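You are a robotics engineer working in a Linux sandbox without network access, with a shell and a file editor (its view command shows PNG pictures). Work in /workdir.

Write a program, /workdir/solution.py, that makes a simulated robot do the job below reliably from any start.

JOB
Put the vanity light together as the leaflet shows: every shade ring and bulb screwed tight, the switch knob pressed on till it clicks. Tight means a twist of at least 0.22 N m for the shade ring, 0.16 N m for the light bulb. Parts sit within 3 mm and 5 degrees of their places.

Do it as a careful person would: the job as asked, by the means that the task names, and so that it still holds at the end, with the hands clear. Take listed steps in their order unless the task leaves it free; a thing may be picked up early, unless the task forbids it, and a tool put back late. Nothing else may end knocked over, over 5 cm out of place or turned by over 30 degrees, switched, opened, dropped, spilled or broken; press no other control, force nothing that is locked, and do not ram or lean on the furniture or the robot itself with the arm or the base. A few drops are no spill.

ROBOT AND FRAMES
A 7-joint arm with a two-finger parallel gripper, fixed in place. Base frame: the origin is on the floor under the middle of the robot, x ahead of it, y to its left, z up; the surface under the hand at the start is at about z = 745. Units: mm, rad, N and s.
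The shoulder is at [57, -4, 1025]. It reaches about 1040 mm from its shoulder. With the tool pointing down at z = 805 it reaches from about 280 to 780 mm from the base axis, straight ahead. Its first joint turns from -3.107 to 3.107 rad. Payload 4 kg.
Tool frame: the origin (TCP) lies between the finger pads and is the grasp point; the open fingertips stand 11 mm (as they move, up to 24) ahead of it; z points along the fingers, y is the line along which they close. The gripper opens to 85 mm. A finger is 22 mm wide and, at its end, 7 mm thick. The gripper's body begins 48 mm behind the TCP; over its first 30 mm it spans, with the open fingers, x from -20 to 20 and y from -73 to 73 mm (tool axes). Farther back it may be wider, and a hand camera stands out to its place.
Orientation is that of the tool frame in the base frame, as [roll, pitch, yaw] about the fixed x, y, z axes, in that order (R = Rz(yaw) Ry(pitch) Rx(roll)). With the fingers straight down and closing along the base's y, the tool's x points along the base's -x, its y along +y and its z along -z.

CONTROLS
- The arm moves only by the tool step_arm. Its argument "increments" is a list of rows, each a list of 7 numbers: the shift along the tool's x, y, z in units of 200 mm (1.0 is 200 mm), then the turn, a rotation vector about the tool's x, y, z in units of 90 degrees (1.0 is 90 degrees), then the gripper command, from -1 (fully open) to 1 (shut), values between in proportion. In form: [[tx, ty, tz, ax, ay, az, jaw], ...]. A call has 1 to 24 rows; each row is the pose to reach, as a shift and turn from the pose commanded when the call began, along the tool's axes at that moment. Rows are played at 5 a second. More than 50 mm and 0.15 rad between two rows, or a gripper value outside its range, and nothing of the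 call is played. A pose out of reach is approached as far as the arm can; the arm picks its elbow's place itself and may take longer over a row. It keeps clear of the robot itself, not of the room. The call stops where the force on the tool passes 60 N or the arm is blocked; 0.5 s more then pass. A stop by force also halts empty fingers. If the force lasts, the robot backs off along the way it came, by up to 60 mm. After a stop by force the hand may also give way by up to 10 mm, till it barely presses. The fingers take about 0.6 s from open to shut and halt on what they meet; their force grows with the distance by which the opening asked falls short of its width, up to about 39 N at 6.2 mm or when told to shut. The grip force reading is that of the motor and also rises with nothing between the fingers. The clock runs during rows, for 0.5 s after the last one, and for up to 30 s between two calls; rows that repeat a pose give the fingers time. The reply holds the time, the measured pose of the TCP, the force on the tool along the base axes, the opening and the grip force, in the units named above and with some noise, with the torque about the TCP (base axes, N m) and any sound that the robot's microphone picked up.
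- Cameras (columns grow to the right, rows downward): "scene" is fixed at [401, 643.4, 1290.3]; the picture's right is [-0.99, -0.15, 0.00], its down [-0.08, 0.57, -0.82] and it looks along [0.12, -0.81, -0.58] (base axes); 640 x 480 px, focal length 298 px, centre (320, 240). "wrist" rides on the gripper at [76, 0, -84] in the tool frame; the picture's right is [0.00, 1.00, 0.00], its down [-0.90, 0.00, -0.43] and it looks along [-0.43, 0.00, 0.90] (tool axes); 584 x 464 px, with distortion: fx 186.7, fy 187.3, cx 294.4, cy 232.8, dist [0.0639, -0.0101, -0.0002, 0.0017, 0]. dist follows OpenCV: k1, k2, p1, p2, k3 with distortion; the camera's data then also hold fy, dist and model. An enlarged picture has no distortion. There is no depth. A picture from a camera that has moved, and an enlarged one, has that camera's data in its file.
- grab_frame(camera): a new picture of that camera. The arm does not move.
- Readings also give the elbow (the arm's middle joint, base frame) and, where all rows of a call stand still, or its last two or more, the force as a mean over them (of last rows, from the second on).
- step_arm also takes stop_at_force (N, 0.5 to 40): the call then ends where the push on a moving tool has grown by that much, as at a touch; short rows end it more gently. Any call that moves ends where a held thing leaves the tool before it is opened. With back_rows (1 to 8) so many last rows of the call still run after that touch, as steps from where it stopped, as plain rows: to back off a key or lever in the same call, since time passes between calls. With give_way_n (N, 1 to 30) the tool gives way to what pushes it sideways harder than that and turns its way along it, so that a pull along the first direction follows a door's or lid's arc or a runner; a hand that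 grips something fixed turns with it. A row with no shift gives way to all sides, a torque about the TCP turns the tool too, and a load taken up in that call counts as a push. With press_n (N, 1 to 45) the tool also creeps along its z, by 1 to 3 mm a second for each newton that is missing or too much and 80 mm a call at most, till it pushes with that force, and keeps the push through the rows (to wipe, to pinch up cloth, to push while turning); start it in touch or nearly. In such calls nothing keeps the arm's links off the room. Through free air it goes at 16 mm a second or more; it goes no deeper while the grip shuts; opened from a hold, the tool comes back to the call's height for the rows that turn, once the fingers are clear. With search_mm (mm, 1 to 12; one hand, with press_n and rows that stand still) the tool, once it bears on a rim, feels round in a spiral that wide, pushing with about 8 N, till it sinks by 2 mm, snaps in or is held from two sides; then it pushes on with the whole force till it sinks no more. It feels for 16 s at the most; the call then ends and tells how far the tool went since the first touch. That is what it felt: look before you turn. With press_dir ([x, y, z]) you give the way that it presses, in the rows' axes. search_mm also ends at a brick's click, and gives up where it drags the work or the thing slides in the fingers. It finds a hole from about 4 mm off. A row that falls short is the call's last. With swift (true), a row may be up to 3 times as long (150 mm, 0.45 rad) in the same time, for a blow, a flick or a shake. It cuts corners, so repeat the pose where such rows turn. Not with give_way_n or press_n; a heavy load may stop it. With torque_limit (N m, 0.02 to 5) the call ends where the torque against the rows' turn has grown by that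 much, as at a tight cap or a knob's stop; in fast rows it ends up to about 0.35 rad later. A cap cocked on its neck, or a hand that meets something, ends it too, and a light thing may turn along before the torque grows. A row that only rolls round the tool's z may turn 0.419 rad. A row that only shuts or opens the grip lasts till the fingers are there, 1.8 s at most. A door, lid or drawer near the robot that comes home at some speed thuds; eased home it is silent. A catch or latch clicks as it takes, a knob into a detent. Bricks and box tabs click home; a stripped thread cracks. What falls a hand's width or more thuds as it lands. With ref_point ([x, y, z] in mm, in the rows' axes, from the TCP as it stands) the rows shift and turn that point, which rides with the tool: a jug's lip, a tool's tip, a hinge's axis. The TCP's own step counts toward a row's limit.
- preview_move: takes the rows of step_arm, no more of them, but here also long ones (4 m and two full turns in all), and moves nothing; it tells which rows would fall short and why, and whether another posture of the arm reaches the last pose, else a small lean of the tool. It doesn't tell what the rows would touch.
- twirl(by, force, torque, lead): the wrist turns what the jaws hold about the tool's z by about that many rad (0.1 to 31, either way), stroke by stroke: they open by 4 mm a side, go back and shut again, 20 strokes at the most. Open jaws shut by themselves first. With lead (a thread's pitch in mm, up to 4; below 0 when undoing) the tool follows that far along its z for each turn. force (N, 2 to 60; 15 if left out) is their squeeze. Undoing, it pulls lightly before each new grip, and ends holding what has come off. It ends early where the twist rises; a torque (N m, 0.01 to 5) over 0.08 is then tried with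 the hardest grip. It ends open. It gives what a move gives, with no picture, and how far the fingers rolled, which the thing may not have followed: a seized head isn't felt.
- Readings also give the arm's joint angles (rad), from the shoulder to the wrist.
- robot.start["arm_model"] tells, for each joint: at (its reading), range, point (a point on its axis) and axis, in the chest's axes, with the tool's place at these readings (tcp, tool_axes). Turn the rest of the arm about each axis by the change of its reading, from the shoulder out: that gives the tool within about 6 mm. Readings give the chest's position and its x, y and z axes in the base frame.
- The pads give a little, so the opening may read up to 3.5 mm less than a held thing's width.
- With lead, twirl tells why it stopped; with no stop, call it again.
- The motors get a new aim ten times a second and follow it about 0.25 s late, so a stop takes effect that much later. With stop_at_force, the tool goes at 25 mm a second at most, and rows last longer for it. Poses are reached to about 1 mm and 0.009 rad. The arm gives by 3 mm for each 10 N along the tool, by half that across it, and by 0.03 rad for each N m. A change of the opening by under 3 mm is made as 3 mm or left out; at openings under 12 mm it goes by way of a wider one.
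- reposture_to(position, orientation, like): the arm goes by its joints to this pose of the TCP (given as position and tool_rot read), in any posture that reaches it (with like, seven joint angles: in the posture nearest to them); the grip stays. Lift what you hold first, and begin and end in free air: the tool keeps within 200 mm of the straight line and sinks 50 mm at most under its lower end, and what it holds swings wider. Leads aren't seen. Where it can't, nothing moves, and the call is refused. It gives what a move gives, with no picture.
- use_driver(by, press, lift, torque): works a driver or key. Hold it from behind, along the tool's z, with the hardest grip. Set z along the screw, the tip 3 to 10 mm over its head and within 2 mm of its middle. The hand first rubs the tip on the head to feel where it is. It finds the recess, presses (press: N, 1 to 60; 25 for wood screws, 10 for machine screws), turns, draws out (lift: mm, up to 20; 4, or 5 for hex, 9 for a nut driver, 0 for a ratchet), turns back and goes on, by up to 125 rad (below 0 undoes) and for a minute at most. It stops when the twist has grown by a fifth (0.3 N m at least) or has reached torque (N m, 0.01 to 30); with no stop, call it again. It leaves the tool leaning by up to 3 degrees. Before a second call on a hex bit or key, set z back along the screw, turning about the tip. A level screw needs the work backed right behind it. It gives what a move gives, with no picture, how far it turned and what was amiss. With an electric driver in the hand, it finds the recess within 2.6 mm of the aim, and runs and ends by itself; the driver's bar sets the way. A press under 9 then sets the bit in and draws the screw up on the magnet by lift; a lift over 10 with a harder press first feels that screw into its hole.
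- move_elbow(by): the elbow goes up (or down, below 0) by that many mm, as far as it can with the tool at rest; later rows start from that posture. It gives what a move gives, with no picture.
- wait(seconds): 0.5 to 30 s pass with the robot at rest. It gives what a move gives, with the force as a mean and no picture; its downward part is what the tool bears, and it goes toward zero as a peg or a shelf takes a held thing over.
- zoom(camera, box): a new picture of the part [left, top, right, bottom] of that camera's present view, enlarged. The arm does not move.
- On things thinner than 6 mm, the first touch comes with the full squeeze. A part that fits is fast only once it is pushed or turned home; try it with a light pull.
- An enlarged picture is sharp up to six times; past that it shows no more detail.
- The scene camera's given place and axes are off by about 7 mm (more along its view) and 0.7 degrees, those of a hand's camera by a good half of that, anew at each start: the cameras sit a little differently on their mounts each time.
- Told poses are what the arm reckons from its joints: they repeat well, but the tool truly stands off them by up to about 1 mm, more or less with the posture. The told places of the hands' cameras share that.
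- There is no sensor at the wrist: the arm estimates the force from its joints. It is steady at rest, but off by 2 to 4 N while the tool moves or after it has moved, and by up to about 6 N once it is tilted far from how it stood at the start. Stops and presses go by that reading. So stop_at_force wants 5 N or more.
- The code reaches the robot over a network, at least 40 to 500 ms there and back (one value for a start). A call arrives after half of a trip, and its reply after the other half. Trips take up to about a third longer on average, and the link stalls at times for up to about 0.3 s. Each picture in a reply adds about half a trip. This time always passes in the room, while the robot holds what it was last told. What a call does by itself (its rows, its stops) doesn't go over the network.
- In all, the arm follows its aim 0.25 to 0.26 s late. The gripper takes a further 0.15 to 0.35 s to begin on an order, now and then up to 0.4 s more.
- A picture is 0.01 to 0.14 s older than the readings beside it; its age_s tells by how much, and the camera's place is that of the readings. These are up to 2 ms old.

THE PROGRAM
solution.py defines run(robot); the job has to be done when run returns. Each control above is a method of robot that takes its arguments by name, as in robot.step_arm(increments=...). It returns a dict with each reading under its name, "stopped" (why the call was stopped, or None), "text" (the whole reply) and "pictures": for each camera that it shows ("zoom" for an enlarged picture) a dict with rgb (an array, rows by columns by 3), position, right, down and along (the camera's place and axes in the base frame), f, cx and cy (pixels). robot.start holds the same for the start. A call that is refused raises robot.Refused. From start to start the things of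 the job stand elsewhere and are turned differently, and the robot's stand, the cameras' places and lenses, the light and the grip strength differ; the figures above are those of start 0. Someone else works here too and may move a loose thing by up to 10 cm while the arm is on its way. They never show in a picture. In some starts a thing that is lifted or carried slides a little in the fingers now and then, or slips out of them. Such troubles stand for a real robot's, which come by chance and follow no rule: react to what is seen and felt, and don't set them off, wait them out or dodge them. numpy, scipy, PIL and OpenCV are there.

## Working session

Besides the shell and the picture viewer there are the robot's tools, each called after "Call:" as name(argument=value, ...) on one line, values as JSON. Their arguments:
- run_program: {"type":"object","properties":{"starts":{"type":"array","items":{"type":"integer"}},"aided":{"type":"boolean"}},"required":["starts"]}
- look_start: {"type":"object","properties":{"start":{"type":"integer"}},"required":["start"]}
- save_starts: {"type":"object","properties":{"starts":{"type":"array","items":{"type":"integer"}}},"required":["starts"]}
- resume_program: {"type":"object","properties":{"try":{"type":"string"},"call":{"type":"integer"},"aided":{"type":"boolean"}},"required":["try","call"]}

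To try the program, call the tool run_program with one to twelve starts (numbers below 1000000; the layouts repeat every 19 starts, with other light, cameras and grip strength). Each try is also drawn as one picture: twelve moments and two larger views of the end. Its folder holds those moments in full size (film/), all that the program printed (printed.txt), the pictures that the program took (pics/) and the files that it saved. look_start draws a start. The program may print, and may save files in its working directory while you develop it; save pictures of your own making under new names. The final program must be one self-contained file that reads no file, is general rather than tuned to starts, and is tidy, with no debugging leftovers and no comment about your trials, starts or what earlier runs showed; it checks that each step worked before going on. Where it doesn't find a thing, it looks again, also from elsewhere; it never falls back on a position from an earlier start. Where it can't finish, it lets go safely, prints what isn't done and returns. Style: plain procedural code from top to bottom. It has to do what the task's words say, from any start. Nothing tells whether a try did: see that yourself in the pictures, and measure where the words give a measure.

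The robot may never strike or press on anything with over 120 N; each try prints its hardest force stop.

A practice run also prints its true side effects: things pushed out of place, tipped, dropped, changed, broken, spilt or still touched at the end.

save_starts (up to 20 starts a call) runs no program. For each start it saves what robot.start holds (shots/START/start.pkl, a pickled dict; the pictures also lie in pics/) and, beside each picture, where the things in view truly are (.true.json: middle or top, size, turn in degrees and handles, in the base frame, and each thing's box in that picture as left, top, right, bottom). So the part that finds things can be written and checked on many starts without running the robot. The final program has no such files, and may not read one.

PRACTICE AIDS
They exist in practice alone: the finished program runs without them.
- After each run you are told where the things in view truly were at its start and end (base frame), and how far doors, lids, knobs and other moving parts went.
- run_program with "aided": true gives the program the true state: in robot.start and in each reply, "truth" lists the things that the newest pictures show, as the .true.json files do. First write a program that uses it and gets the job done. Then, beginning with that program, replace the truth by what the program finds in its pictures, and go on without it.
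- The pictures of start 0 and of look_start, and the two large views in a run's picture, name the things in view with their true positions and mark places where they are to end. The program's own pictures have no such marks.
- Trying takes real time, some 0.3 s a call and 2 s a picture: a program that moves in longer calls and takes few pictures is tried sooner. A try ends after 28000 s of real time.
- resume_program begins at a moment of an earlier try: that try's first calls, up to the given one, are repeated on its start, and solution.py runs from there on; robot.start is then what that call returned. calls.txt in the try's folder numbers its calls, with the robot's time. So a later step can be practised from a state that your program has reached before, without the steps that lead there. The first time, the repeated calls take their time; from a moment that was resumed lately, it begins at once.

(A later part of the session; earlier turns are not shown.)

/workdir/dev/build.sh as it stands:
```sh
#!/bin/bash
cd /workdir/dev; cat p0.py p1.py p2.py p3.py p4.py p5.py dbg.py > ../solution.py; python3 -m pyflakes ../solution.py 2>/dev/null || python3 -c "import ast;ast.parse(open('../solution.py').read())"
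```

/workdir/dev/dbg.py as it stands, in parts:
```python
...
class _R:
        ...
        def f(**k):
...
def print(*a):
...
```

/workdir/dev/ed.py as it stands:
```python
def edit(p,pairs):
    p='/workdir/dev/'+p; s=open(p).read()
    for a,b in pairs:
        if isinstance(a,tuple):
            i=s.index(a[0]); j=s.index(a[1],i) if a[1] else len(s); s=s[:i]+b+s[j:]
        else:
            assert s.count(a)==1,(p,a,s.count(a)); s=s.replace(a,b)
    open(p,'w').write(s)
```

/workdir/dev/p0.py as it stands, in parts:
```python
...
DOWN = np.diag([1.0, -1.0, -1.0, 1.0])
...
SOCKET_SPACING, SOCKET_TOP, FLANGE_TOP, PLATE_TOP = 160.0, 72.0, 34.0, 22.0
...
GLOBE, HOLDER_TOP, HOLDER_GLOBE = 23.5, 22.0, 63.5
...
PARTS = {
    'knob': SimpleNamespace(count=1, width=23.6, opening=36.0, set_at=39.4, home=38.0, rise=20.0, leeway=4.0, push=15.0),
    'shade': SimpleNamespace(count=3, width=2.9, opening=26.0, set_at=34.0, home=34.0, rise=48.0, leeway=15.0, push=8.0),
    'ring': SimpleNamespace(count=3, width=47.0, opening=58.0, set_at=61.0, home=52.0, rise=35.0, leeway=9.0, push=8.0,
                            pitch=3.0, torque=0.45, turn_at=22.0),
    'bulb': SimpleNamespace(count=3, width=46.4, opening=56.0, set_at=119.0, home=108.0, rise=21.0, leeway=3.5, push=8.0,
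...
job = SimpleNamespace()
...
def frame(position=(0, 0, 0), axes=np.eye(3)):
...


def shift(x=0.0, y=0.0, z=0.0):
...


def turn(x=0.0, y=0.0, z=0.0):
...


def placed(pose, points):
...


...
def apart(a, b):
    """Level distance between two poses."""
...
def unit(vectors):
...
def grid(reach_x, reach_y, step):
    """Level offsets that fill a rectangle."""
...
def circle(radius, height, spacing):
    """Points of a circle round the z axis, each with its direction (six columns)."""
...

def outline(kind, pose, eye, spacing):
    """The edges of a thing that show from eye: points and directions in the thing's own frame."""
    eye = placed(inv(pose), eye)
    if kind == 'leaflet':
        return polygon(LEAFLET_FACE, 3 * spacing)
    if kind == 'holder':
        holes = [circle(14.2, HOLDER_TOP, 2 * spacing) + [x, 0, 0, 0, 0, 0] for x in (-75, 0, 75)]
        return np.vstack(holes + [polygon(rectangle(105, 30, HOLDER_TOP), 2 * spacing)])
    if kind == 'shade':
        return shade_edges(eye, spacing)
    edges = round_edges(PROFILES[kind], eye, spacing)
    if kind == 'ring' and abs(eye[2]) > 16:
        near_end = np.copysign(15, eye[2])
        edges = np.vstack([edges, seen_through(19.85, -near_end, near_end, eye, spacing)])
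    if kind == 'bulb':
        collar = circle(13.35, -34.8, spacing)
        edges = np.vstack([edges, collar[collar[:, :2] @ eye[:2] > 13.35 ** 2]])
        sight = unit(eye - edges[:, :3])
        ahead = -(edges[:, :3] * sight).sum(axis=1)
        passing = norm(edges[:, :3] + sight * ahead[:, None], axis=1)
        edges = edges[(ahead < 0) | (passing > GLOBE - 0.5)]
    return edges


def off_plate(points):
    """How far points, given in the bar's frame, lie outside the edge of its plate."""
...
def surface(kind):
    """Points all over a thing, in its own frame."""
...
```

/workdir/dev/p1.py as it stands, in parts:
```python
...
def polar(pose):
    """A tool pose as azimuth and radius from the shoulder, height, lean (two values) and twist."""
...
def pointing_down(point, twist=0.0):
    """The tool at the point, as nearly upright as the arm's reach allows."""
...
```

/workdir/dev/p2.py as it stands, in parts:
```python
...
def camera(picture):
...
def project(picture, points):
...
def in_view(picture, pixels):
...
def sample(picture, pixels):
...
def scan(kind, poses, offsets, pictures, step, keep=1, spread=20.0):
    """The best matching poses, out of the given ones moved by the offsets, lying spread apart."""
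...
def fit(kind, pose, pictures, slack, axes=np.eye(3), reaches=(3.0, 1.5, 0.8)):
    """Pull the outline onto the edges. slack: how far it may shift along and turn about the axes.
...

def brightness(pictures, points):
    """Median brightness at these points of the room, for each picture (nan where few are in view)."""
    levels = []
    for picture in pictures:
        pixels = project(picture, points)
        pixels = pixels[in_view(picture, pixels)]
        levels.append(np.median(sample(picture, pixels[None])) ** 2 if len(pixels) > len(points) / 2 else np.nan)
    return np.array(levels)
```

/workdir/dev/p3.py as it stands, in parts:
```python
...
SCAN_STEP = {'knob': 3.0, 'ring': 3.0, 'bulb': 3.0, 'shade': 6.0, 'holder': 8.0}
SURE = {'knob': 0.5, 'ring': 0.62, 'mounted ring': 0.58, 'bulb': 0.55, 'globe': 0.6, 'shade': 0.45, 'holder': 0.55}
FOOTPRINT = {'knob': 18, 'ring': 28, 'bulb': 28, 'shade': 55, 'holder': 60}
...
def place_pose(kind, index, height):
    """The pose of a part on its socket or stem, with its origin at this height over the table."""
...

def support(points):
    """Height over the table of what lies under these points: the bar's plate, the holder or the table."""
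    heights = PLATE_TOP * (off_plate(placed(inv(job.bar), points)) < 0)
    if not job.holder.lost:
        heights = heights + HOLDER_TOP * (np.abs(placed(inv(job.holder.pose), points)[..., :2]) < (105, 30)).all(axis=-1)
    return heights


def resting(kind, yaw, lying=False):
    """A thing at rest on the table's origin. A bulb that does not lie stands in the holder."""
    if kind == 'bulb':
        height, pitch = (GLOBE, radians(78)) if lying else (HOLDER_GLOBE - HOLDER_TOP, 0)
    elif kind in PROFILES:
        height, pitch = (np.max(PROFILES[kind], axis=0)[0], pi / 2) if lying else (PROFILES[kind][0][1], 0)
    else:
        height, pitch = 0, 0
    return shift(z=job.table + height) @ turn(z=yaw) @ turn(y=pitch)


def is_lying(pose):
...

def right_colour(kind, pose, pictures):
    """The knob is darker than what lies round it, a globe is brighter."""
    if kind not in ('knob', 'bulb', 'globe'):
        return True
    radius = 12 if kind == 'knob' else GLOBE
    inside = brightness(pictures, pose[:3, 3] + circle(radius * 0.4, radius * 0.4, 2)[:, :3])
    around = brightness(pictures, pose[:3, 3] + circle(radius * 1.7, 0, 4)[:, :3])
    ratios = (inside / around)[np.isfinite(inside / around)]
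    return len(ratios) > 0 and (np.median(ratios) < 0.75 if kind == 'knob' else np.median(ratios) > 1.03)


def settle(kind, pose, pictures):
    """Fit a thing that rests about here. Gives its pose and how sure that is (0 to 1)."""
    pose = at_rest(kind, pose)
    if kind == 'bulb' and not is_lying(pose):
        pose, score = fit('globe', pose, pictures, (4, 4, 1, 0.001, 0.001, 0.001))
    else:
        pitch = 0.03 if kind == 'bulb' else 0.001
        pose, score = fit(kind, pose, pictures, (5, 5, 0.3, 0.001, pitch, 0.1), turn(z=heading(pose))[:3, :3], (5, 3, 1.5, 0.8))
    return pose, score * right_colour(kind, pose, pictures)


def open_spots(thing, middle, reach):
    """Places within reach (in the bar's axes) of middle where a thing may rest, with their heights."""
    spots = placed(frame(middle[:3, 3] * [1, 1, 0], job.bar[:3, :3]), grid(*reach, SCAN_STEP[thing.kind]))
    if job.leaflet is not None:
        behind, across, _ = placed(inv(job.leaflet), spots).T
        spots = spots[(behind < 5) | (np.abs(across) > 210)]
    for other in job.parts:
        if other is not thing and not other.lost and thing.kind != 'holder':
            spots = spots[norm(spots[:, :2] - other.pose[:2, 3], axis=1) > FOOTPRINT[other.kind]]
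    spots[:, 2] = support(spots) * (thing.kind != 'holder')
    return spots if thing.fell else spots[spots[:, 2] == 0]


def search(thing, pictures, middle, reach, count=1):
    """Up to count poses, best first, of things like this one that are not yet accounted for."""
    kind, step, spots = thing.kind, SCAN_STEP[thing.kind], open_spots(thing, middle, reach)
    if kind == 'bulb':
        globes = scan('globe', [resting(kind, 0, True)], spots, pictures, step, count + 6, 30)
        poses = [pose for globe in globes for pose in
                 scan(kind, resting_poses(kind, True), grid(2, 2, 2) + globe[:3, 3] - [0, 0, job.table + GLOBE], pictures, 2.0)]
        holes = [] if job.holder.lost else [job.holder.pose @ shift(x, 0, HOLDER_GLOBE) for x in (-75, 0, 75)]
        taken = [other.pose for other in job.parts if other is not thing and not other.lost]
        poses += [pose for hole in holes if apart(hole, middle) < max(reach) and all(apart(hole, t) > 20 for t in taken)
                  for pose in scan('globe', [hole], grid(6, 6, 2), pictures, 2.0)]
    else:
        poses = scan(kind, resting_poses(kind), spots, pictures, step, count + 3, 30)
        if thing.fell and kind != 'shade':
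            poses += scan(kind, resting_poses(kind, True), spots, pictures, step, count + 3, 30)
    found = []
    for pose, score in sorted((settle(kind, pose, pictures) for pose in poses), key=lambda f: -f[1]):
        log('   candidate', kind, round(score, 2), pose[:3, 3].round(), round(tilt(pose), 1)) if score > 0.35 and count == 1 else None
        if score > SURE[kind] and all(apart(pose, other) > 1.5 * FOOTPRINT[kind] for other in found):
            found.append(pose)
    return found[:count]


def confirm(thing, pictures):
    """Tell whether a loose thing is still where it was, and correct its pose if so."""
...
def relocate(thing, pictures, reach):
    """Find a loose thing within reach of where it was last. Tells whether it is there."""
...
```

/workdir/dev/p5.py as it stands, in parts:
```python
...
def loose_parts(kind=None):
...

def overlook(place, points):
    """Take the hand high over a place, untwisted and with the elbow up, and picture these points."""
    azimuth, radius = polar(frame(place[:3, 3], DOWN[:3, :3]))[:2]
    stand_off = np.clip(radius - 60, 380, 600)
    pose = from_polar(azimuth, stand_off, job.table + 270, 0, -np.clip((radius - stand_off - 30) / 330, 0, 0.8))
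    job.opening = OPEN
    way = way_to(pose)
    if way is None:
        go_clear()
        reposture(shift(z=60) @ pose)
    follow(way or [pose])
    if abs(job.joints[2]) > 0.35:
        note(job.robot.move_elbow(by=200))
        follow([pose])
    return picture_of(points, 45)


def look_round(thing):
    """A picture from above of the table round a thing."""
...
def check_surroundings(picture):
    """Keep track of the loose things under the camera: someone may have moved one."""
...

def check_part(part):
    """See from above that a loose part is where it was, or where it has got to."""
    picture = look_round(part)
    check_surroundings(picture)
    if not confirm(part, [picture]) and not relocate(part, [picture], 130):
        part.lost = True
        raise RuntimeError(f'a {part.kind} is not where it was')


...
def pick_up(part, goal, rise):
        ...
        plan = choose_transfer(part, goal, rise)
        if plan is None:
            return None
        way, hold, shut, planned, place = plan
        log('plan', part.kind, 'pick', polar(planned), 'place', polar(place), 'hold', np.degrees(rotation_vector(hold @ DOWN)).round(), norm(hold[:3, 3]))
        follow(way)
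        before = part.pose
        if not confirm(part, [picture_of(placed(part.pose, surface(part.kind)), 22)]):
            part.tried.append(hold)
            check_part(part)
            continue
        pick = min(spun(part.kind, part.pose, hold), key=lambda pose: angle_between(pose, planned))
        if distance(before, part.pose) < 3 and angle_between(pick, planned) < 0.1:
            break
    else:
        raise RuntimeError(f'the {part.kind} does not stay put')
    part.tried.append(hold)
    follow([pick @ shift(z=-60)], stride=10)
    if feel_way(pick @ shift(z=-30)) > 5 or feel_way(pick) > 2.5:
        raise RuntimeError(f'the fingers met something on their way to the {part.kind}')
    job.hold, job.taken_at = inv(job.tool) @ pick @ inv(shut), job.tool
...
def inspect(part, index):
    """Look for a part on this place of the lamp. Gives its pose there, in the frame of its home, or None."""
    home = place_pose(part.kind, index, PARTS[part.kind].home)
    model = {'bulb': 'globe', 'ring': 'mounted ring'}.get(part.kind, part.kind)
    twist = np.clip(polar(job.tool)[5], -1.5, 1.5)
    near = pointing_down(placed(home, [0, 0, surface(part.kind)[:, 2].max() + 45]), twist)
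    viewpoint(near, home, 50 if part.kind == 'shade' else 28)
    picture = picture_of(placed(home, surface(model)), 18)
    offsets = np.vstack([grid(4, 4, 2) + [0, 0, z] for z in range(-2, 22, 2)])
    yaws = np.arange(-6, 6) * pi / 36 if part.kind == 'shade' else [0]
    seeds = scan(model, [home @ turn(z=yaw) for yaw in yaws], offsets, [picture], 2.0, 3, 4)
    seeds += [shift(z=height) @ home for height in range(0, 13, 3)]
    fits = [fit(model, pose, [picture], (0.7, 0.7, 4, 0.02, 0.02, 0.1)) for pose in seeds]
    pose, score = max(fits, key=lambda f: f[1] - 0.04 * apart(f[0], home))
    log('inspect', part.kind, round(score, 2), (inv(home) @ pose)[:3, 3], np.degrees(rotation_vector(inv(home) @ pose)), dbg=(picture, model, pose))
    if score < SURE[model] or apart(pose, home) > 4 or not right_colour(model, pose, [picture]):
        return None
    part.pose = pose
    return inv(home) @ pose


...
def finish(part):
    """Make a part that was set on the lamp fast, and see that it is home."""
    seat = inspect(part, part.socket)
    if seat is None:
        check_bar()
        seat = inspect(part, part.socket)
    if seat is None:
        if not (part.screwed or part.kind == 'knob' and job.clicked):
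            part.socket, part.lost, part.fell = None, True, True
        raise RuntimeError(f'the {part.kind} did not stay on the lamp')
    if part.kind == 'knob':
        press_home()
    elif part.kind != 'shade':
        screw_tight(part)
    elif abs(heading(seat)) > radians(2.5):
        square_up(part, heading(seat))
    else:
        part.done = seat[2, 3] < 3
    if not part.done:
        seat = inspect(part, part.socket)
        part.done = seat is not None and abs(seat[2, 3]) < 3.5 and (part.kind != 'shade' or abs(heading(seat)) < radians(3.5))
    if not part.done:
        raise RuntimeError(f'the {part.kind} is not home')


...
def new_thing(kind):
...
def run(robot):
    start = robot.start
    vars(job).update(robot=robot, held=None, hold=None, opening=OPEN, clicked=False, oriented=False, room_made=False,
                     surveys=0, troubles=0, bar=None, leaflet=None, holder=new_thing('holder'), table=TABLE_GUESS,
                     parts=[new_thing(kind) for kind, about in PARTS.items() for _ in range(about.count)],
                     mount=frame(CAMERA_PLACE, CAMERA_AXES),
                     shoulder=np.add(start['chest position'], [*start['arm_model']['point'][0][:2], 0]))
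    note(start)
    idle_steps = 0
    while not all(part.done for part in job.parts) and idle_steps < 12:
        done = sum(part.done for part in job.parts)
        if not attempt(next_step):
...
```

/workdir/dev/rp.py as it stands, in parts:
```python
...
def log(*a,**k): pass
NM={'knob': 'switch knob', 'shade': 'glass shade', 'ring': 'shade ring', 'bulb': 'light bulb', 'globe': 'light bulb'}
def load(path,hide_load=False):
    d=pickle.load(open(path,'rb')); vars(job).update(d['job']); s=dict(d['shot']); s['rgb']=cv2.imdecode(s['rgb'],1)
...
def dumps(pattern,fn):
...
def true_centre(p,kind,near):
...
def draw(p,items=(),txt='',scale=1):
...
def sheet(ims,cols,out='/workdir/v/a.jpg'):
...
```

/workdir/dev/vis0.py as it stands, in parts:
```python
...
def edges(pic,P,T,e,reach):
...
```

```bash
cd /workdir/dev; cat > e_.py <<'E'
from ed import edit
edit('p2.py',[(('def brightness(',None),'''def tone(pictures, points, mix, percentile=50):
    """The level of a mix of the colours at these points of the room, for each picture (nan where few are in view)."""
    levels = []
    for picture in pictures:
        pixels = project(picture, points)
        pixels = pixels[in_view(picture, pixels)]
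        enough = len(pixels) > len(points) / 2
        levels.append(np.percentile(sample(picture, pixels[None]) @ mix, percentile) if enough else np.nan)
    return np.array(levels)
''')])
edit('p3.py',[
("'bulb': 0.55, 'globe': 0.6,","'bulb': 0.62, 'globe': 0.6,"),
(('def right_colour(','def settle('),'''def right_colour(kind, pose, pictures):
    """The knob is darker than what lies round it, a globe is brighter, a ring is yellower than the table."""
    grey, yellow = np.ones(3), np.array([1.0, 0.0, -1.0])
    if kind in ('knob', 'bulb', 'globe'):
        radius = 12 if kind == 'knob' else GLOBE
        ratios = (tone(pictures, pose[:3, 3] + circle(radius * 0.4, radius * 0.4, 2)[:, :3], grey)
                  / tone(pictures, pose[:3, 3] + circle(radius * 1.7, 0, 4)[:, :3], grey))
        margins = 0.86 - ratios if kind == 'knob' else ratios - 1.015
    elif kind == 'ring' and support(pose[:3, 3]) == 0:
        margins = (tone(pictures, placed(pose, surface(kind)), yellow, 70)
                   - tone(pictures, pose[:3, 3] + circle(42, 0, 4)[:, :3], yellow, 40) - 0.025)
    else:
        return True
    return np.isfinite(margins).any() and np.nanmedian(margins) > 0


'''),
(('def support(','def resting('),'''def support(points):
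    """Height over the table of what lies under these points: the bar's plate, the holder or the table."""
    heights = PLATE_TOP * (off_plate(placed(inv(job.bar), points)) < 0)
    if not job.holder.lost:
        heights = heights + HOLDER_TOP * (np.abs(placed(inv(job.holder.pose), points)[..., :2]) < (105, 30)).all(axis=-1)
    return heights


'''),
('''    spots[:, 2] = support(spots) * (thing.kind != 'holder')
    return spots if thing.fell else spots[spots[:, 2] == 0]
''','''    if thing.kind == 'holder':
        return spots
    margin = 0.5 * FOOTPRINT[thing.kind]
    on_table = support(spots[:, None] + circle(margin, 0, margin)[:, :3]).max(axis=1) == 0
    on_plate = (off_plate(placed(inv(job.bar), spots)) < -margin) & thing.fell
    return np.vstack([spots[on_table], spots[on_plate] + [0, 0, PLATE_TOP]])
'''),
('''    found = []
    for pose, score in sorted((settle(kind, pose, pictures) for pose in poses), key=lambda f: -f[1]):
''','''    fits, found = [settle(kind, pose, pictures) for pose in poses], []
    for pose, score in sorted(fits, key=lambda f: 0.3 * sum(apart(f[0], other) < 25 for other in job.doubted) - f[1]):
'''),
])
edit('p5.py',[
('''            part.tried.append(hold)
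            check_part(part)
            continue
''','''            part.tried.append(hold)
            job.doubted.append(before)
            check_part(part, sum(apart(before, other) < 25 for other in job.doubted) < 2)
            continue
'''),
('''def check_part(part):
    """See from above that a loose part is where it was, or where it has got to."""
    picture = look_round(part)
    check_surroundings(picture)
    if not confirm(part, [picture]) and not relocate(part, [picture], 130):
''','''def check_part(part, trusted=True):
    """See from above that a loose part is where it was, or where it has got to."""
    picture = look_round(part)
    check_surroundings(picture)
    if not (trusted and confirm(part, [picture])) and not relocate(part, [picture], 130):
'''),
("surveys=0, troubles=0,","surveys=0, troubles=0, doubted=[],"),
])
E
python3 e_.py; grep -n "brightness" *.py | grep -v old1 | head; sed -i 's/def load(path,hide_load=False):/job.doubted=[]\ndef load(path,hide_load=False):/' rp.py; (OMP_NUM_THREADS=1 python3 y8.py 0 > /tmp/y80.txt 2>&1 & OMP_NUM_THREADS=1 python3 y8.py 1 > /tmp/y81.txt 2>&1; wait); grep -v mount /tmp/y80.txt /tmp/y81.txt -h
```

```text
e_.py:2:edit('p2.py',[(('def brightness(',None),'''def tone(pictures, points, mix, percentile=50):
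('bulb', 1) true 37 [0.8, 0.8, 0.82, 0.84] false [(0.52, '49/z182', [157.0, 204.0, 768.0], 1), (0.47, '51/z479', [327.0, -133.0, 768.0], 1), (0.46, '55/z345', [611.0, 232.0, 791.0], 1)]
('bulb', None) true 15 [0.85, 0.85, 0.86, 0.87] false [(0.42, '49/z004', [607.0, 267.0, 790.0], 1), (0.41, '44/z045', [519.0, 572.0, 768.0], 1), (0.38, '53/z004', [614.0, 12.0, 790.0], 1)]
('knob', 1) true 6 [0.84, 0.97, 1.0, 1.0] false [(0.83, '46/z347', [449.0, 122.0, 756.0], 1), (0.78, '46/z254', [452.0, 127.0, 756.0], 1), (0.74, '53/z087', [604.0, 175.0, 778.0], 0)]
('knob', None) true 3 [0.96, 0.99, 1.0] false [(0.54, '46/z720', [451.0, 125.0, 755.0], 0), (0.53, '44/z045', [700.0, 354.0, 778.0], 1), (0.48, '55/z584', [404.0, -27.0, 758.0], 1)]
('ring', 1) true 30 [0.54, 0.72, 0.73, 0.73] false [(0.74, '53/z332', [585.0, -63.0, 790.0], 1), (0.74, '44/z432', [274.0, 100.0, 768.0], 1), (0.72, '51/z415', [310.0, 90.0, 768.0], 1)]
('ring', None) true 10 [0.8, 0.8, 0.82, 0.82] false [(0.47, '53/z004', [571.0, -27.0, 790.0], 1), (0.45, '44/z045', [639.0, 421.0, 789.0], 1), (0.44, '51/z825', [613.0, 179.0, 790.0], 1)]
('shade', 1) true 13 [0.81, 0.84, 0.87, 0.87] false [(0.32, '49/z224', [185.0, 190.0, 745.0], 0), (0.29, '51/z247', [341.0, 182.0, 744.0], 0), (0.29, '44/z346', [289.0, 223.0, 744.0], 0)]
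('shade', None) true 9 [0.76, 0.78, 0.81, 0.82] false []
('bulb', 1) true 35 [0.74, 0.81, 0.82, 0.83] false [(0.54, '48/z218', [576.0, 456.0, 790.0], 1), (0.51, '52/z377', [330.0, 97.0, 768.0], 1), (0.47, '50/z341', [541.0, 45.0, 790.0], 1)]
('bulb', None) true 18 [0.8, 0.82, 0.82, 0.83] false [(0.59, '50/z004', [789.0, 666.0, 768.0], 1), (0.52, '66/z388', [725.0, 421.0, 789.0], 1), (0.39, '48/z004', [619.0, 381.0, 790.0], 1)]
('knob', 1) true 6 [0.95, 0.96, 1.0, 1.0] false [(0.75, '66/z181', [469.0, 222.0, 756.0], 1), (0.74, '48/z372', [374.0, 21.0, 756.0], 1), (0.69, '52/z050', [657.0, -115.0, 756.0], 1)]
('knob', None) true 4 [0.92, 0.99, 1.0, 1.0] false [(0.62, '66/z388', [637.0, -161.0, 756.0], 1), (0.45, '52/z004', [658.0, -118.0, 755.0], 0), (0.45, '50/z004', [568.0, 457.0, 778.0], 1)]
('ring', 1) true 36 [0.7, 0.75, 0.76, 0.76] false [(0.83, '45/z392', [702.0, 365.0, 789.0], 1), (0.68, '48/z218', [584.0, 330.0, 790.0], 1), (0.68, '45/z228', [388.0, 67.0, 767.0], 1)]
('ring', None) true 14 [0.8, 0.8, 0.81, 0.82] false [(0.61, '54/z004', [558.0, 654.0, 768.0], 1), (0.51, '48/z004', [569.0, 20.0, 790.0], 1), (0.44, '52/z004', [574.0, 65.0, 790.0], 1)]
('shade', 1) true 11 [0.77, 0.78, 0.8, 0.81] false [(0.36, '50/z257', [248.0, 218.0, 744.0], 0), (0.32, '54/z088', [565.0, 3.0, 767.0], 0), (0.32, '48/z414', [616.0, -5.0, 767.0], 0)]
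('shade', None) true 12 [0.76, 0.78, 0.81, 0.81] false []
```

```bash
cd /workdir/dev; cat > y9.py <<'E'
exec(open('/workdir/dev/rp.py').read())
ims=[]
for pat in ['022_start53']:
    for f in dumps(pat,'look_round'):
        p=load(f)
        for r in loose_parts('ring'):
            if in_view(p,project(p,placed(r.pose,surface('ring')))).mean()>.95 and apart(r.pose,camera(p))<200:
                q,sc=settle('ring',r.pose,[p])
                if sc<.7:
                    print(f,sc,q[:3,3],r.pose[:3,3],true_centre(p,'ring',q[:3,3])['centre'])
                    c=project(p,q[:3,3]).astype(int)
                    for it in ([],[('ring',q)]):
                        im=draw(p,it); ims.append(cv2.resize(im[max(c[1]-60,0):c[1]+60,max(c[0]-60,0):c[0]+60],(480,480)))
for f,pos in (('022_start45/z392',(702,365)),('022_start44/z432',(274,100))):
    p=load(f'/workdir/runs/{f}.pkl'); g=new_thing('ring'); g.fell=True
    for q in search(g,[p],frame((*pos,745)),(30,30)):
        c=project(p,q[:3,3]).astype(int); im=draw(p,[('ring',q)]); ims.append(cv2.resize(im[max(c[1]-60,0):c[1]+60,max(c[0]-60,0):c[0]+60],(480,480)))
sheet(ims,4)
E
python3 y9.py
```

```text
/workdir/runs/022_start53/z199.pkl 0.5433333333333333 [387.51  -2.06 759.91] [387.25  -1.93 760.06] [387.0, -3.0, 760.0]
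```

View /workdir/v/a.jpg

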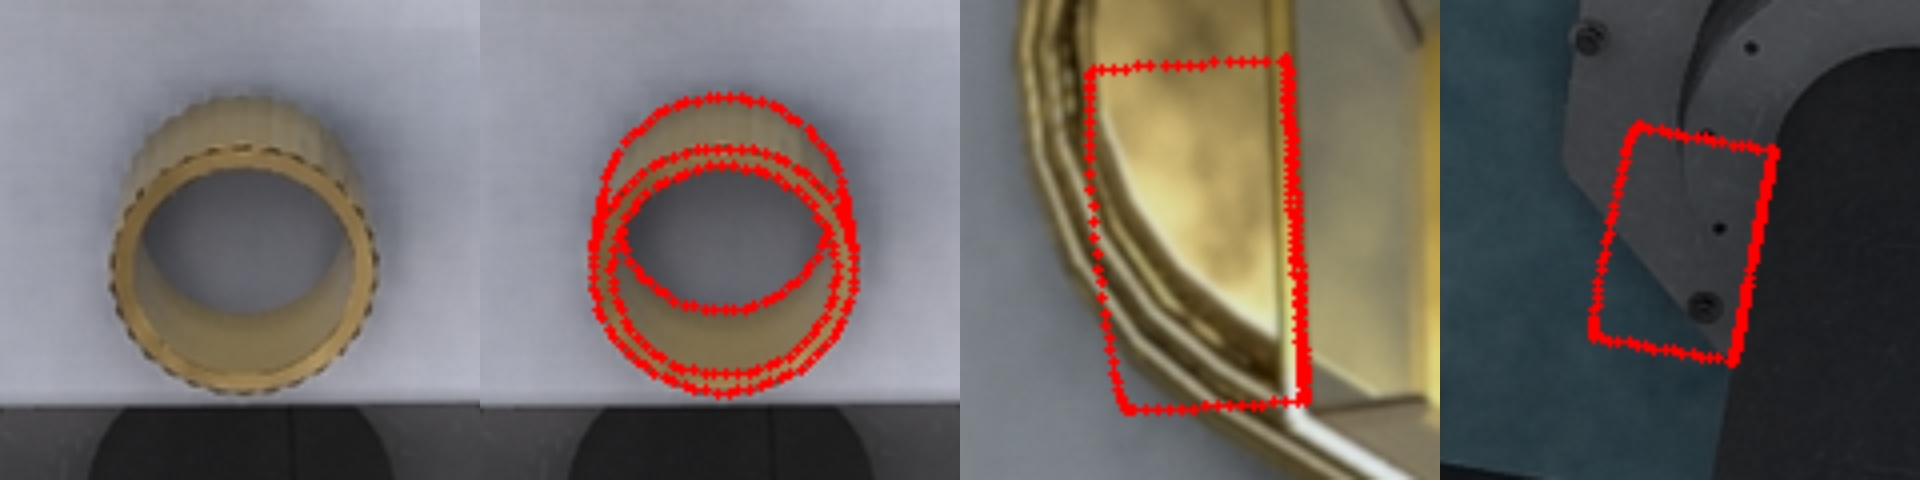

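```bash
cd /workdir/dev; cat > e_.py <<'E'
from ed import edit
edit('p0.py',[('''        edges = edges[(ahead < 0) | (passing > GLOBE - 0.5)]
    return edges
''','''        edges = edges[(ahead < 0) | (passing > GLOBE - 0.5)]
    return thinned(edges, eye, 0.75 * spacing)
'''),
('''def outline(kind,''','''def thinned(edges, eye, spacing):
    """Of the edge points that eye sees in one spot, as on a rim seen edge on, only one."""
    across = unit(np.cross(eye, [0.6, 0.8, 0.0]))
    sights = unit(edges[:, :3] - eye) * norm(eye) / spacing
    cells = np.round(sights @ across) * 10000 + np.round(sights @ np.cross(unit(eye), across))
    return edges[np.unique(cells, return_index=True)[1]]


def outline(kind,''')])
edit('p3.py',[
("a globe is brighter, a ring is yellower than the table.","a globe is brighter, a toppled ring is yellower than the table."),
('''    elif kind == 'ring' and support(pose[:3, 3]) == 0:
        margins = (tone(pictures, placed(pose, surface(kind)), yellow, 70)
                   - tone(pictures, pose[:3, 3] + circle(42, 0, 4)[:, :3], yellow, 40) - 0.025)
''','''    elif kind == 'ring' and is_lying(pose) and support(pose[:3, 3]) == 0:
        margins = (tone(pictures, placed(pose, surface(kind)), yellow, 70)
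                   - np.maximum(tone(pictures, pose[:3, 3] + circle(42, 0, 4)[:, :3], yellow, 50), 0) - 0.04)
'''),
])
E
python3 e_.py; (OMP_NUM_THREADS=1 python3 y8.py 0 > /tmp/y80.txt 2>&1 & OMP_NUM_THREADS=1 python3 y8.py 1 > /tmp/y81.txt 2>&1; wait); grep -v mount /tmp/y80.txt /tmp/y81.txt -h; cat y7.py; grep -n -A12 slipped /workdir/runs/020_start38/log.txt | cut -c1-200 | head -40
```

```text
('bulb', 1) true 37 [0.8, 0.82, 0.83, 0.84] false [(0.47, '49/z182', [156.0, 204.0, 768.0], 1), (0.44, '51/z479', [327.0, -133.0, 768.0], 1), (0.43, '53/z087', [654.0, 66.0, 790.0], 1)]
('bulb', None) true 15 [0.85, 0.85, 0.86, 0.88] false [(0.53, '44/z045', [682.0, 351.0, 790.0], 1), (0.45, '49/z004', [607.0, 268.0, 790.0], 1), (0.41, '53/z004', [619.0, 332.0, 790.0], 1)]
('knob', 1) true 6 [0.84, 0.94, 1.0, 1.0] false [(0.88, '46/z347', [449.0, 122.0, 756.0], 1), (0.79, '49/z268', [385.0, 183.0, 757.0], 1), (0.77, '46/z086', [339.0, -68.0, 756.0], 1)]
('knob', None) true 3 [0.95, 0.99, 1.0] false [(0.71, '44/z045', [699.0, 356.0, 778.0], 1), (0.53, '46/z720', [451.0, 125.0, 755.0], 0), (0.48, '55/z584', [404.0, -27.0, 758.0], 1)]
('ring', 1) true 30 [0.72, 0.74, 0.75, 0.75] false [(0.59, '53/z087', [654.0, 74.0, 790.0], 1), (0.59, '49/z400', [394.0, 412.0, 790.0], 1), (0.58, '53/z332', [585.0, -63.0, 790.0], 1)]
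('ring', None) true 10 [0.78, 0.8, 0.81, 0.83] false [(0.48, '53/z004', [572.0, -27.0, 790.0], 1), (0.45, '44/z045', [636.0, 294.0, 789.0], 1), (0.43, '51/z825', [620.0, -113.0, 790.0], 1)]
('shade', 1) true 13 [0.81, 0.84, 0.87, 0.87] false [(0.32, '49/z224', [185.0, 190.0, 745.0], 0), (0.29, '51/z247', [341.0, 182.0, 744.0], 0), (0.29, '44/z346', [289.0, 223.0, 744.0], 0)]
('shade', None) true 9 [0.76, 0.78, 0.81, 0.82] false []
('bulb', 1) true 35 [0.75, 0.82, 0.82, 0.82] false [(0.56, '48/z218', [576.0, 456.0, 790.0], 1), (0.52, '50/z341', [541.0, 45.0, 790.0], 1), (0.51, '54/z088', [549.0, 171.0, 791.0], 1)]
('bulb', None) true 18 [0.83, 0.83, 0.84, 0.84] false [(0.57, '50/z004', [788.0, 665.0, 768.0], 1), (0.4, '48/z004', [619.0, 381.0, 790.0], 1), (0.37, '54/z004', [570.0, 330.0, 791.0], 1)]
('knob', 1) true 6 [0.94, 0.95, 1.0, 1.0] false [(0.72, '52/z050', [657.0, -115.0, 756.0], 1), (0.64, '66/z181', [469.0, 222.0, 756.0], 1), (0.6, '50/z341', [341.0, 183.0, 756.0], 1)]
('knob', None) true 4 [0.9, 0.99, 0.99, 1.0] false [(0.62, '66/z388', [637.0, -161.0, 756.0], 1), (0.56, '52/z004', [659.0, -116.0, 756.0], 1), (0.48, '54/z004', [571.0, 172.0, 778.0], 0)]
('ring', 1) true 36 [0.7, 0.75, 0.76, 0.76] false [(0.66, '45/z392', [702.0, 366.0, 789.0], 1), (0.61, '48/z414', [584.0, 9.0, 790.0], 1), (0.6, '48/z050', [571.0, 7.0, 790.0], 1)]
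('ring', None) true 14 [0.8, 0.8, 0.81, 0.81] false [(0.6, '50/z004', [780.0, 745.0, 767.0], 1), (0.57, '52/z004', [706.0, 656.0, 768.0], 1), (0.54, '54/z004', [530.0, 8.0, 790.0], 1)]
('shade', 1) true 11 [0.77, 0.78, 0.8, 0.81] false [(0.36, '50/z257', [248.0, 218.0, 744.0], 0), (0.32, '54/z088', [565.0, 3.0, 767.0], 0), (0.32, '48/z414', [616.0, -5.0, 767.0], 0)]
('shade', None) true 12 [0.76, 0.78, 0.81, 0.81] false []
exec(open('/workdir/dev/rp.py').read())
kind=sys.argv[1]; ims=[]; rows=[]
for f in dumps(sys.argv[2] if len(sys.argv)>2 else '022*','measure_hold'):
    p=load(f)
    if job.held.kind!=kind: continue
    t0=time.time(); pose,s=fit_hold(kind,p); c=placed(pose,{'shade':[0,0,30],'bulb':[0,0,-18]}.get(kind,[0,0,0])); t=true_centre(p,kind,c)
    r=(f[-16:-4],round(s,2),(inv(p.tool)@pose-job.hold)[:3,3].round(1),np.degrees(rotation_vector(inv(p.tool)@pose@inv(job.hold))).round(1),(t['centre']-c).round(1),t['tilt'],round(np.degrees(tilt(pose)),1),round(time.time()-t0,1))
    rows.append(r)
    if kind in('bulb','knob') or abs(r[2]).max()>1.5 or abs(r[4]).max()>1.6: print(*r)
    ims.append(draw(p,[(kind,pose)],scale=.5))
print('score',np.percentile([r[1] for r in rows],[0,50,100]),'err',np.mean([r[4] for r in rows],0),np.std([r[4] for r in rows],0))
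sheet(ims[:28],7)
75:[264 489s] PRINT Trouble while recovering: the ring slipped out of the fingers.
76-[264 489s] persist:1380 / recover:1361 / lay_down:1215 / travel:797 / follow:310 / check_held:295 q [0.749, 0.792, 0.337, 1.538, -0.321, 0.862, -0.297]
77-[292 526s] bring ring [(0.1, array([714., 250.]), 0), (0.0, array([508.,  99.]), 0)]
78-[299 545s] plan ring pick [  0.22 459.11 779.23  -0.    -0.    -0.25] place [  0.12 574.75 825.34  -0.     0.    -0.55]
79-[303 551s] spot ring 15 False moved [ 0.1  -0.04 -0.04] | true-est [-0.5  0.3  0.3] tilt 0 est 0
80-[310 566s] hold ring [0.74, 0.74, 0.78] [ 0.68 -0.3  -0.9 ] [0.01 0.52 0.  ] | true-est [-0.2 -0.  -0.4] tilt 0 est 0
81-[311 566s] place ring [3.25 0.4  0.  ] -0.15
82-[315 573s] put on ring [ 0.09 -0.22  1.14]
83-[320 579s] inspect ring 0.63 [0.   0.04 8.97] [ 0.51 -0.63  0.02] | true-est [-0.9  0.4  0.2] tilt 0 est 1
84-[326 650s] twirl 14.0 None [-0.37  0.48 -5.61] 70.5
85-[327 689s] twirl 4.76 the twist at the wrist rose to the torque asked for [-0.17  0.08 -9.11] 70.5
86-[331 692s] inspect ring 0.58 [0.3  0.67 1.83] [ 0.59 -0.86 -1.9 ] | true-est [-0.5  0.6 -1.7] tilt 0 est 1
87-[331 692s] bring ring [(0.0, array([714., 250.]), 1)]
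```

```bash
cd /workdir/dev; cat > e_.py <<'E'
from ed import edit
edit('p3.py',[("SURE = {'knob': 0.5, 'ring': 0.62,","SURE = {'knob': 0.62, 'ring': 0.6,")])
edit('p5.py',[
('''    azimuth, radius = polar(frame(place[:3, 3], DOWN[:3, :3]))[:2]
    stand_off''','''    place = shift(*elsewhere(40)) @ place
    azimuth, radius = polar(frame(place[:3, 3], DOWN[:3, :3]))[:2]
    stand_off'''),
('''def overlook(place''','''def elsewhere(reach):
    """A level offset that changes with each trouble, so that a second look is taken from another place."""
    return reach * min(job.troubles, 1) * np.array([np.cos(2.4 * job.troubles), np.sin(2.4 * job.troubles), 0])


def overlook(place'''),
('''    near = pointing_down(placed(home, [0, 0, surface(part.kind)[:, 2].max() + 45]), twist)
''','''    near = pointing_down(placed(home, [0, 0, surface(part.kind)[:, 2].max() + 45]) + elsewhere(15), twist)
'''),
(('''    offsets = np.vstack([grid(4, 4, 2) + [0, 0, z] for z in range(-2, 22, 2)])''','''    log('inspect\''''),'''    pose, score = fit_seat(model, home, picture)
'''),
('''def inspect(part, index):''','''def fit_seat(model, home, picture):
    """The pose of a part that sits at its home or somewhat higher, and how sure that is."""
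    offsets = np.vstack([grid(4, 4, 2) + [0, 0, z] for z in range(-2, 22, 2)])
    yaws = np.arange(-6, 6) * pi / 36 if model == 'shade' else [0]
    seeds = scan(model, [home @ turn(z=yaw) for yaw in yaws], offsets, [picture], 2.0, 3, 4)
    seeds += [shift(z=height) @ home for height in range(0, 13, 3)]
    fits = [fit(model, pose, [picture], (0.7, 0.7, 4, 0.02, 0.02, 0.1)) for pose in seeds]
    return max(fits, key=lambda f: f[1] - 0.04 * apart(f[0], home))


def inspect(part, index):'''),
])
E
python3 e_.py; cat > y10.py <<'E'
exec(open('/workdir/dev/rp.py').read())
import collections
# inspect replays: scores for the part that is there, and for the next kind (absent)
R=collections.defaultdict(list)
for f in dumps(sys.argv[1],'inspect'):
    p=load(f); ray=camera(p)
    w=[q for q in job.parts if q.socket is not None and not q.done]
    if not w: continue
    part=w[0]
    for kind in {'shade':['shade','ring','bulb'],'ring':['ring','bulb'],'knob':['knob'],'bulb':['bulb']}[part.kind]:
        model={'bulb': 'globe', 'ring': 'mounted ring'}.get(kind,kind); home=place_pose(kind,part.socket,PARTS[kind].home)
        pose,s=fit_seat(model,home,p); c=placed(pose,{'shade':[0,0,30],'bulb':[0,0,-18]}.get(kind,[0,0,0])); t=true_centre(p,kind,c)
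        there=t is not None and norm(t['centre']-c)<15
        R[kind,there].append((round(s,2),f[-11:-4],bool(right_colour(model,pose,[p])),round(apart(pose,home),1),round(t['centre'][2]-c[2],1) if there else 0))
for k,v in sorted(R.items()):
    print(k,len(v),sorted(v,reverse=not k[1])[:4]); 
    if k[1]: print('    dz',np.percentile([r[4] for r in v],[0,10,50,90,100]),'apart',max(r[3] for r in v),'colour',all(r[2] for r in v))
E
export OMP_NUM_THREADS=1; (python3 y10.py "022*" > /tmp/a.txt 2>&1 & for k in knob ring shade bulb; do python3 y7.py $k | tail -40| cut -c1-150 > /tmp/b_$k.txt 2>&1; done; wait); cat /tmp/a.txt; tail -qn 1 /tmp/b_*.txt; cat /tmp/b_bulb.txt | awk '$2<0.7'; cat /tmp/b_knob.txt
```

```text
('bulb', False) 143 [(0.36, '49/z218', False, 2.8, 0), (0.31, '49/z174', True, 0.6, 0), (0.3, '50/z179', True, 0.1, 0), (0.29, '51/z241', True, 0.8, 0)]
('bulb', True) 49 [(0.9, '52/z477', True, 0.8, 0.4), (0.93, '53/z355', True, 0.2, -0.1), (0.94, '48/z437', True, 0.6, 0.6), (0.94, '48/z450', True, 0.5, -0.0)]
    dz [-2.5 -0.6  0.1  0.6  0.8] apart 2.2 colour False
('knob', True) 24 [(0.92, '66/z072', True, 0.2, 1.5), (0.96, '53/z084', True, 0.1, 0.3), (0.97, '45/z084', True, 0.6, 1.0), (0.97, '45/z096', True, 0.2, 1.6)]
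    dz [-1.3   0.1   0.8   1.57  2.3 ] apart 1.8 colour True
('ring', False) 36 [(0.6, '54/z162', True, 3.7, 0), (0.59, '49/z114', True, 4.2, 0), (0.57, '66/z112', True, 1.6, 0), (0.57, '55/z148', True, 1.7, 0)]
('ring', True) 107 [(0.72, '46/z310', True, 0.5, 2.2), (0.74, '55/z254', True, 0.2, 0.5), (0.74, '66/z231', True, 0.2, 2.1), (0.74, '66/z236', True, 0.3, 2.3)]
    dz [-3.1  -1.04  0.6   1.8   2.3 ] apart 2.5 colour True
('shade', True) 36 [(0.64, '45/z162', True, 0.3, 1.2), (0.65, '45/z193', True, 0.8, 1.0), (0.66, '66/z112', True, 1.0, 1.0), (0.66, '66/z143', True, 0.9, 1.1)]
    dz [-0.6  -0.4   0.35  1.    1.3 ] apart 1.8 colour True
score [0.59 0.8  0.95] err [ 0.46 -0.21  0.19] [0.87 0.57 0.47]
score [0.8  0.86 0.9 ] err [ 0.28 -0.13  0.41] [0.55 0.41 1.32]
score [0.8  0.89 0.95] err [-0.38 -0.49 -0.44] [0.48 0.48 0.56]
score [0.57 0.74 0.82] err [-0.14 -0.34  0.48] [0.53 0.43 0.57]
start48/z427 0.66 [-0.2 -0.3  0.3] [ 0.1  3.8 -0.1] [0.3 0.1 0.3] 2 4.0 0.7
start51/z386 0.68 [0.7 0.7 1. ] [ 0.3  3.7 -0.4] [ 0.5 -0.4  0.2] 3 3.7 0.6
start52/z510 0.59 [ 0.1 -0.3 -0.3] [-0.3 -2.8  1.5] [0.3 0.4 0.4] 3 2.9 0.6
start44/z103 0.82 [-0.1 -0.1 -0.4] [ 0. -0.  0.] [ 0.2 -0.1  0.3] 0 0.1 0.0
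start45/z062 0.86 [-0.7 -0.1  1.1] [-0. -0. -0.] [ 0.4 -0.7  1.6] 0 0.3 0.0
start46/z062 0.83 [-0.7 -0.   0.7] [ 0. -0.  0.] [0.2 0.2 0.5] 0 0.1 0.0
start48/z063 0.9 [-0.1 -0.2 -0.1] [ 0. -0.  0.] [0.2 0.4 0.9] 1 0.3 0.0
start48/z085 0.87 [-0.1 -0.1  0. ] [ 0. -0. -0.] [ 0.6 -0.2  0.8] 2 0.3 0.0
start49/z063 0.89 [-0.3 -0.1  0.6] [-0. -0. -0.] [-0.1  0.5  0.3] 0 0.1 0.0
start50/z061 0.88 [-0.1 -0.  -0.3] [-0. -0.  0.] [1.  0.3 0.9] 0 0.3 0.0
start50/z083 0.88 [-0.   0.1  0. ] [-0. -0.  0.] [ 0.9 -0.1  0.5] 0 0.1 0.0
start51/z062 0.86 [-2.  -0.1  2.3] [ 0. -0.  0.] [ 0.7 -0.7  3.3] 0 0.5 0.0
start51/z084 0.88 [ 0.  -0.   0.1] [-0. -0. -0.] [ 1.6  0.3 -3.3] 11 0.1 0.0
start52/z063 0.85 [-0.1 -0.  -0. ] [-0. -0.  0.] [ 0.1 -0.2  0.3] 0 0.5 0.0
start53/z062 0.83 [-0.1  0.   0.1] [ 0. -0.  0.] [-0.5 -0.9 -0.2] 1 0.7 0.0
start54/z063 0.87 [-0.1 -0.  -0.1] [-0. -0. -0.] [-0.4  0.   0.1] 0 0.3 0.0
start55/z063 0.8 [-0.  -0.4 -0.1] [ 0. -0. -0.] [-0.5 -0.  -0.6] 0 0.4 0.0
start55/z085 0.87 [-0.1 -0.1  0.1] [ 0. -0.  0.] [ 0.1 -0.4 -0.4] 1 0.2 0.0
start66/z062 0.86 [-0.1  0.2 -0.2] [-0. -0.  0.] [ 0.  -0.5  1.6] 0 0.5 0.0
score [0.8  0.86 0.9 ] err [ 0.28 -0.13  0.41] [0.55 0.41 1.32]
```

```bash
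cd /workdir/dev; cat > e_.py <<'E'
from ed import edit
edit('p3.py',[("'mounted ring': 0.58","'mounted ring': 0.62"),
("if kind in ('knob', 'bulb', 'globe'):","if kind in ('knob', 'bulb'):")])
edit('p5.py',[("abs(seat[2, 3]) < 3.5 and","abs(seat[2, 3]) < 4.5 and")])
E
python3 e_.py; bash build.sh; cat sim.py | head -60; export OMP_NUM_THREADS=1; (timeout 550 python3 sim.py 0 1 2 3 4 5 > /tmp/a.txt 2>&1 & timeout 550 python3 sim.py 18 13 17 9 > /tmp/b.txt 2>&1; wait); cut -c1-200 /tmp/a.txt /tmp/b.txt | tail -40
```

```text
# planning-only rehearsal: kinematic stand-in for the robot, perfect vision
exec(open('/workdir/dev/plan.py').read())
MSG=[]
def log(*a,**k):
    if a[0] in('move aside',): MSG.append(f'aside:{a[1]}')
    if a[0]=='bring' and a[1]!='shade': MSG.append(f'{a[1][0]}{min(c[0] for c in a[2])}')
    if a[0]=='plan' and a[1]=='shade': MSG.append(f'(s{a[3][1]:.0f},{np.degrees(norm(a[3][3:5])):.0f})')
    if a[0]=='plan' and a[1]=='bulb': MSG.append(f'(h{a[7][1]:.0f},{a[7][0]:.0f},{a[8]:.0f})')
def can_follow(poses):
    prev=job.joints[6]
    for p in in_steps([job.tool]+list(poses),40,.2):
        q=joint_angles(p)
        if not 250<norm(wrist(p))<736 or abs(q[5])>2.1: return False
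    return True
MINROOM=[99]
def play(poses,**k):
    job.tool=poses[-1]; job.joints=joint_angles(job.tool); job.gap=job.opening if job.opening else job.gap
    return dict(stopped=None)
def set_fingers(o):
    job.opening=o; job.gap=o if o else {36:23.6,26:2.9,58:47,56:46.4}.get(round(job.gap),0)
def picture_of(*a): return None
def confirm(*a): return True
def check_surroundings(p): pass
def track_bar(p): return True
def measure_hold(): pass
def measure_place(*a): pass
def reposture(p): MSG.append('REPOST'); play([p])
_let=let_go
def let_go():
    p=job.held; _let(); p.pose=at_rest(p.kind,p.pose) if p.socket is None else place_pose(p.kind,p.socket,PARTS[p.kind].set_at)
def finish(part):
    home = place_pose(part.kind, part.socket, PARTS[part.kind].home); twist = np.clip(polar(job.tool)[5], -1.5, 1.5)
    viewpoint(pointing_down(placed(home, [0, 0, surface(part.kind)[:, 2].max() + 45]), twist), home, 50 if part.kind == 'shade' else 28)
    if part.kind in('ring','bulb'):
        g=part.pose[:3,3]+[0,0,PARTS[part.kind].turn_at]; set_fingers(62); travel(pointing_down(g+[0,0,50],twist))
        if tilt(pointing_down(g))>.01: MSG.append(f'lean{np.degrees(tilt(pointing_down(g))):.1f}')
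    part.pose=home; part.done=True
def rehearse(n,mod=None):
    MSG.clear(); setup(n); job.robot=SimpleNamespace(Refused=KeyError,start=None); job.oriented=True; job.room_made=False; job.troubles=0
    if mod: mod()
    play([from_polar(0,450,1050)]); t0=time.time()
    try:
        for k in range(45):
            if all(p.done for p in job.parts): break
            next_step()
        else: MSG.append('ENDLESS')
    except RuntimeError as e:
        import traceback; MSG.append('FAIL '+str(e)+' '+'/'.join(f.name for f in traceback.extract_tb(sys.exc_info()[2])))
    print(n,f'{time.time()-t0:.0f}s',' '.join(MSG),flush=True)
if __name__=='__main__':
    for n in sys.argv[1:]: rehearse(int(n))
0 14s k1.1 (s601,20) (s486,20) (s777,20) r0.3 r0.3 r0.3 b2.5 (h49,0,6) b4.9 (h49,0,14) b7.0 aside:bulb (h79,0,15) b2.8 (h59,0,6)
1 14s k0.2 (s750,20) (s482,20) (s888,35) r0.3 r0.4 r0.3 b3.3 (h39,0,6) b5.9 (h69,0,15) b7.3 aside:bulb (h78,-7,17) b2.9 (h59,0,6)
2 13s k0.2 (s573,20) (s763,20) (s395,20) r0.3 r0.3 r0.3 b0.7 (h0,0,6) b3.7 (h69,0,6) b4.9 (h59,0,14)
3 12s k0.3 (s733,20) (s630,20) (s830,25) r0.3 r0.3 r0.3 b3.3 (h49,0,6) b4.3 (h59,0,14) b4.4 (h59,0,14)
4 16s k0.6 (s750,20) (s532,20) (s800,20) r0.3 r0.3 r0.3 b0.7 (h0,0,6) b3.5 (h69,0,6) b4.0 (h69,0,6)
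5 17s k0.2 (s466,20) (s696,20) (s863,32) r0.3 r0.3 r0.3 b0.7 (h0,0,6) b3.4 (h49,0,6) b5.5 (h49,-15,15)
18 15s k0.2 aside:bulb (h79,0,15) (s373,20) (s708,20) (s815,20) r0.3 r0.3 r0.3 b2.7 (h59,0,6) b2.8 (h49,0,6) b9.8 aside:bulb (h79,0,6) b2.8 (h59,0,6)
13 12s k2.5 (s664,20) (s573,20) (s881,32) r0.3 r0.3 r0.4 b2.8 (h49,0,6) b3.3 (h39,0,6) b4.5 (h49,0,14)
17 12s k0.3 (s734,20) (s455,20) (s839,32) r0.3 r0.3 r0.3 b2.9 (h49,0,6) b4.1 (h19,0,6) b4.5 (h39,0,14)
9 9s k0.3 (s474,20) (s753,20) (s922,42) r0.3 r0.6 r0.3 b2.8 (h59,0,6) lean1.8 b4.2 (h69,0,6) b5.0 (h49,0,14)
```

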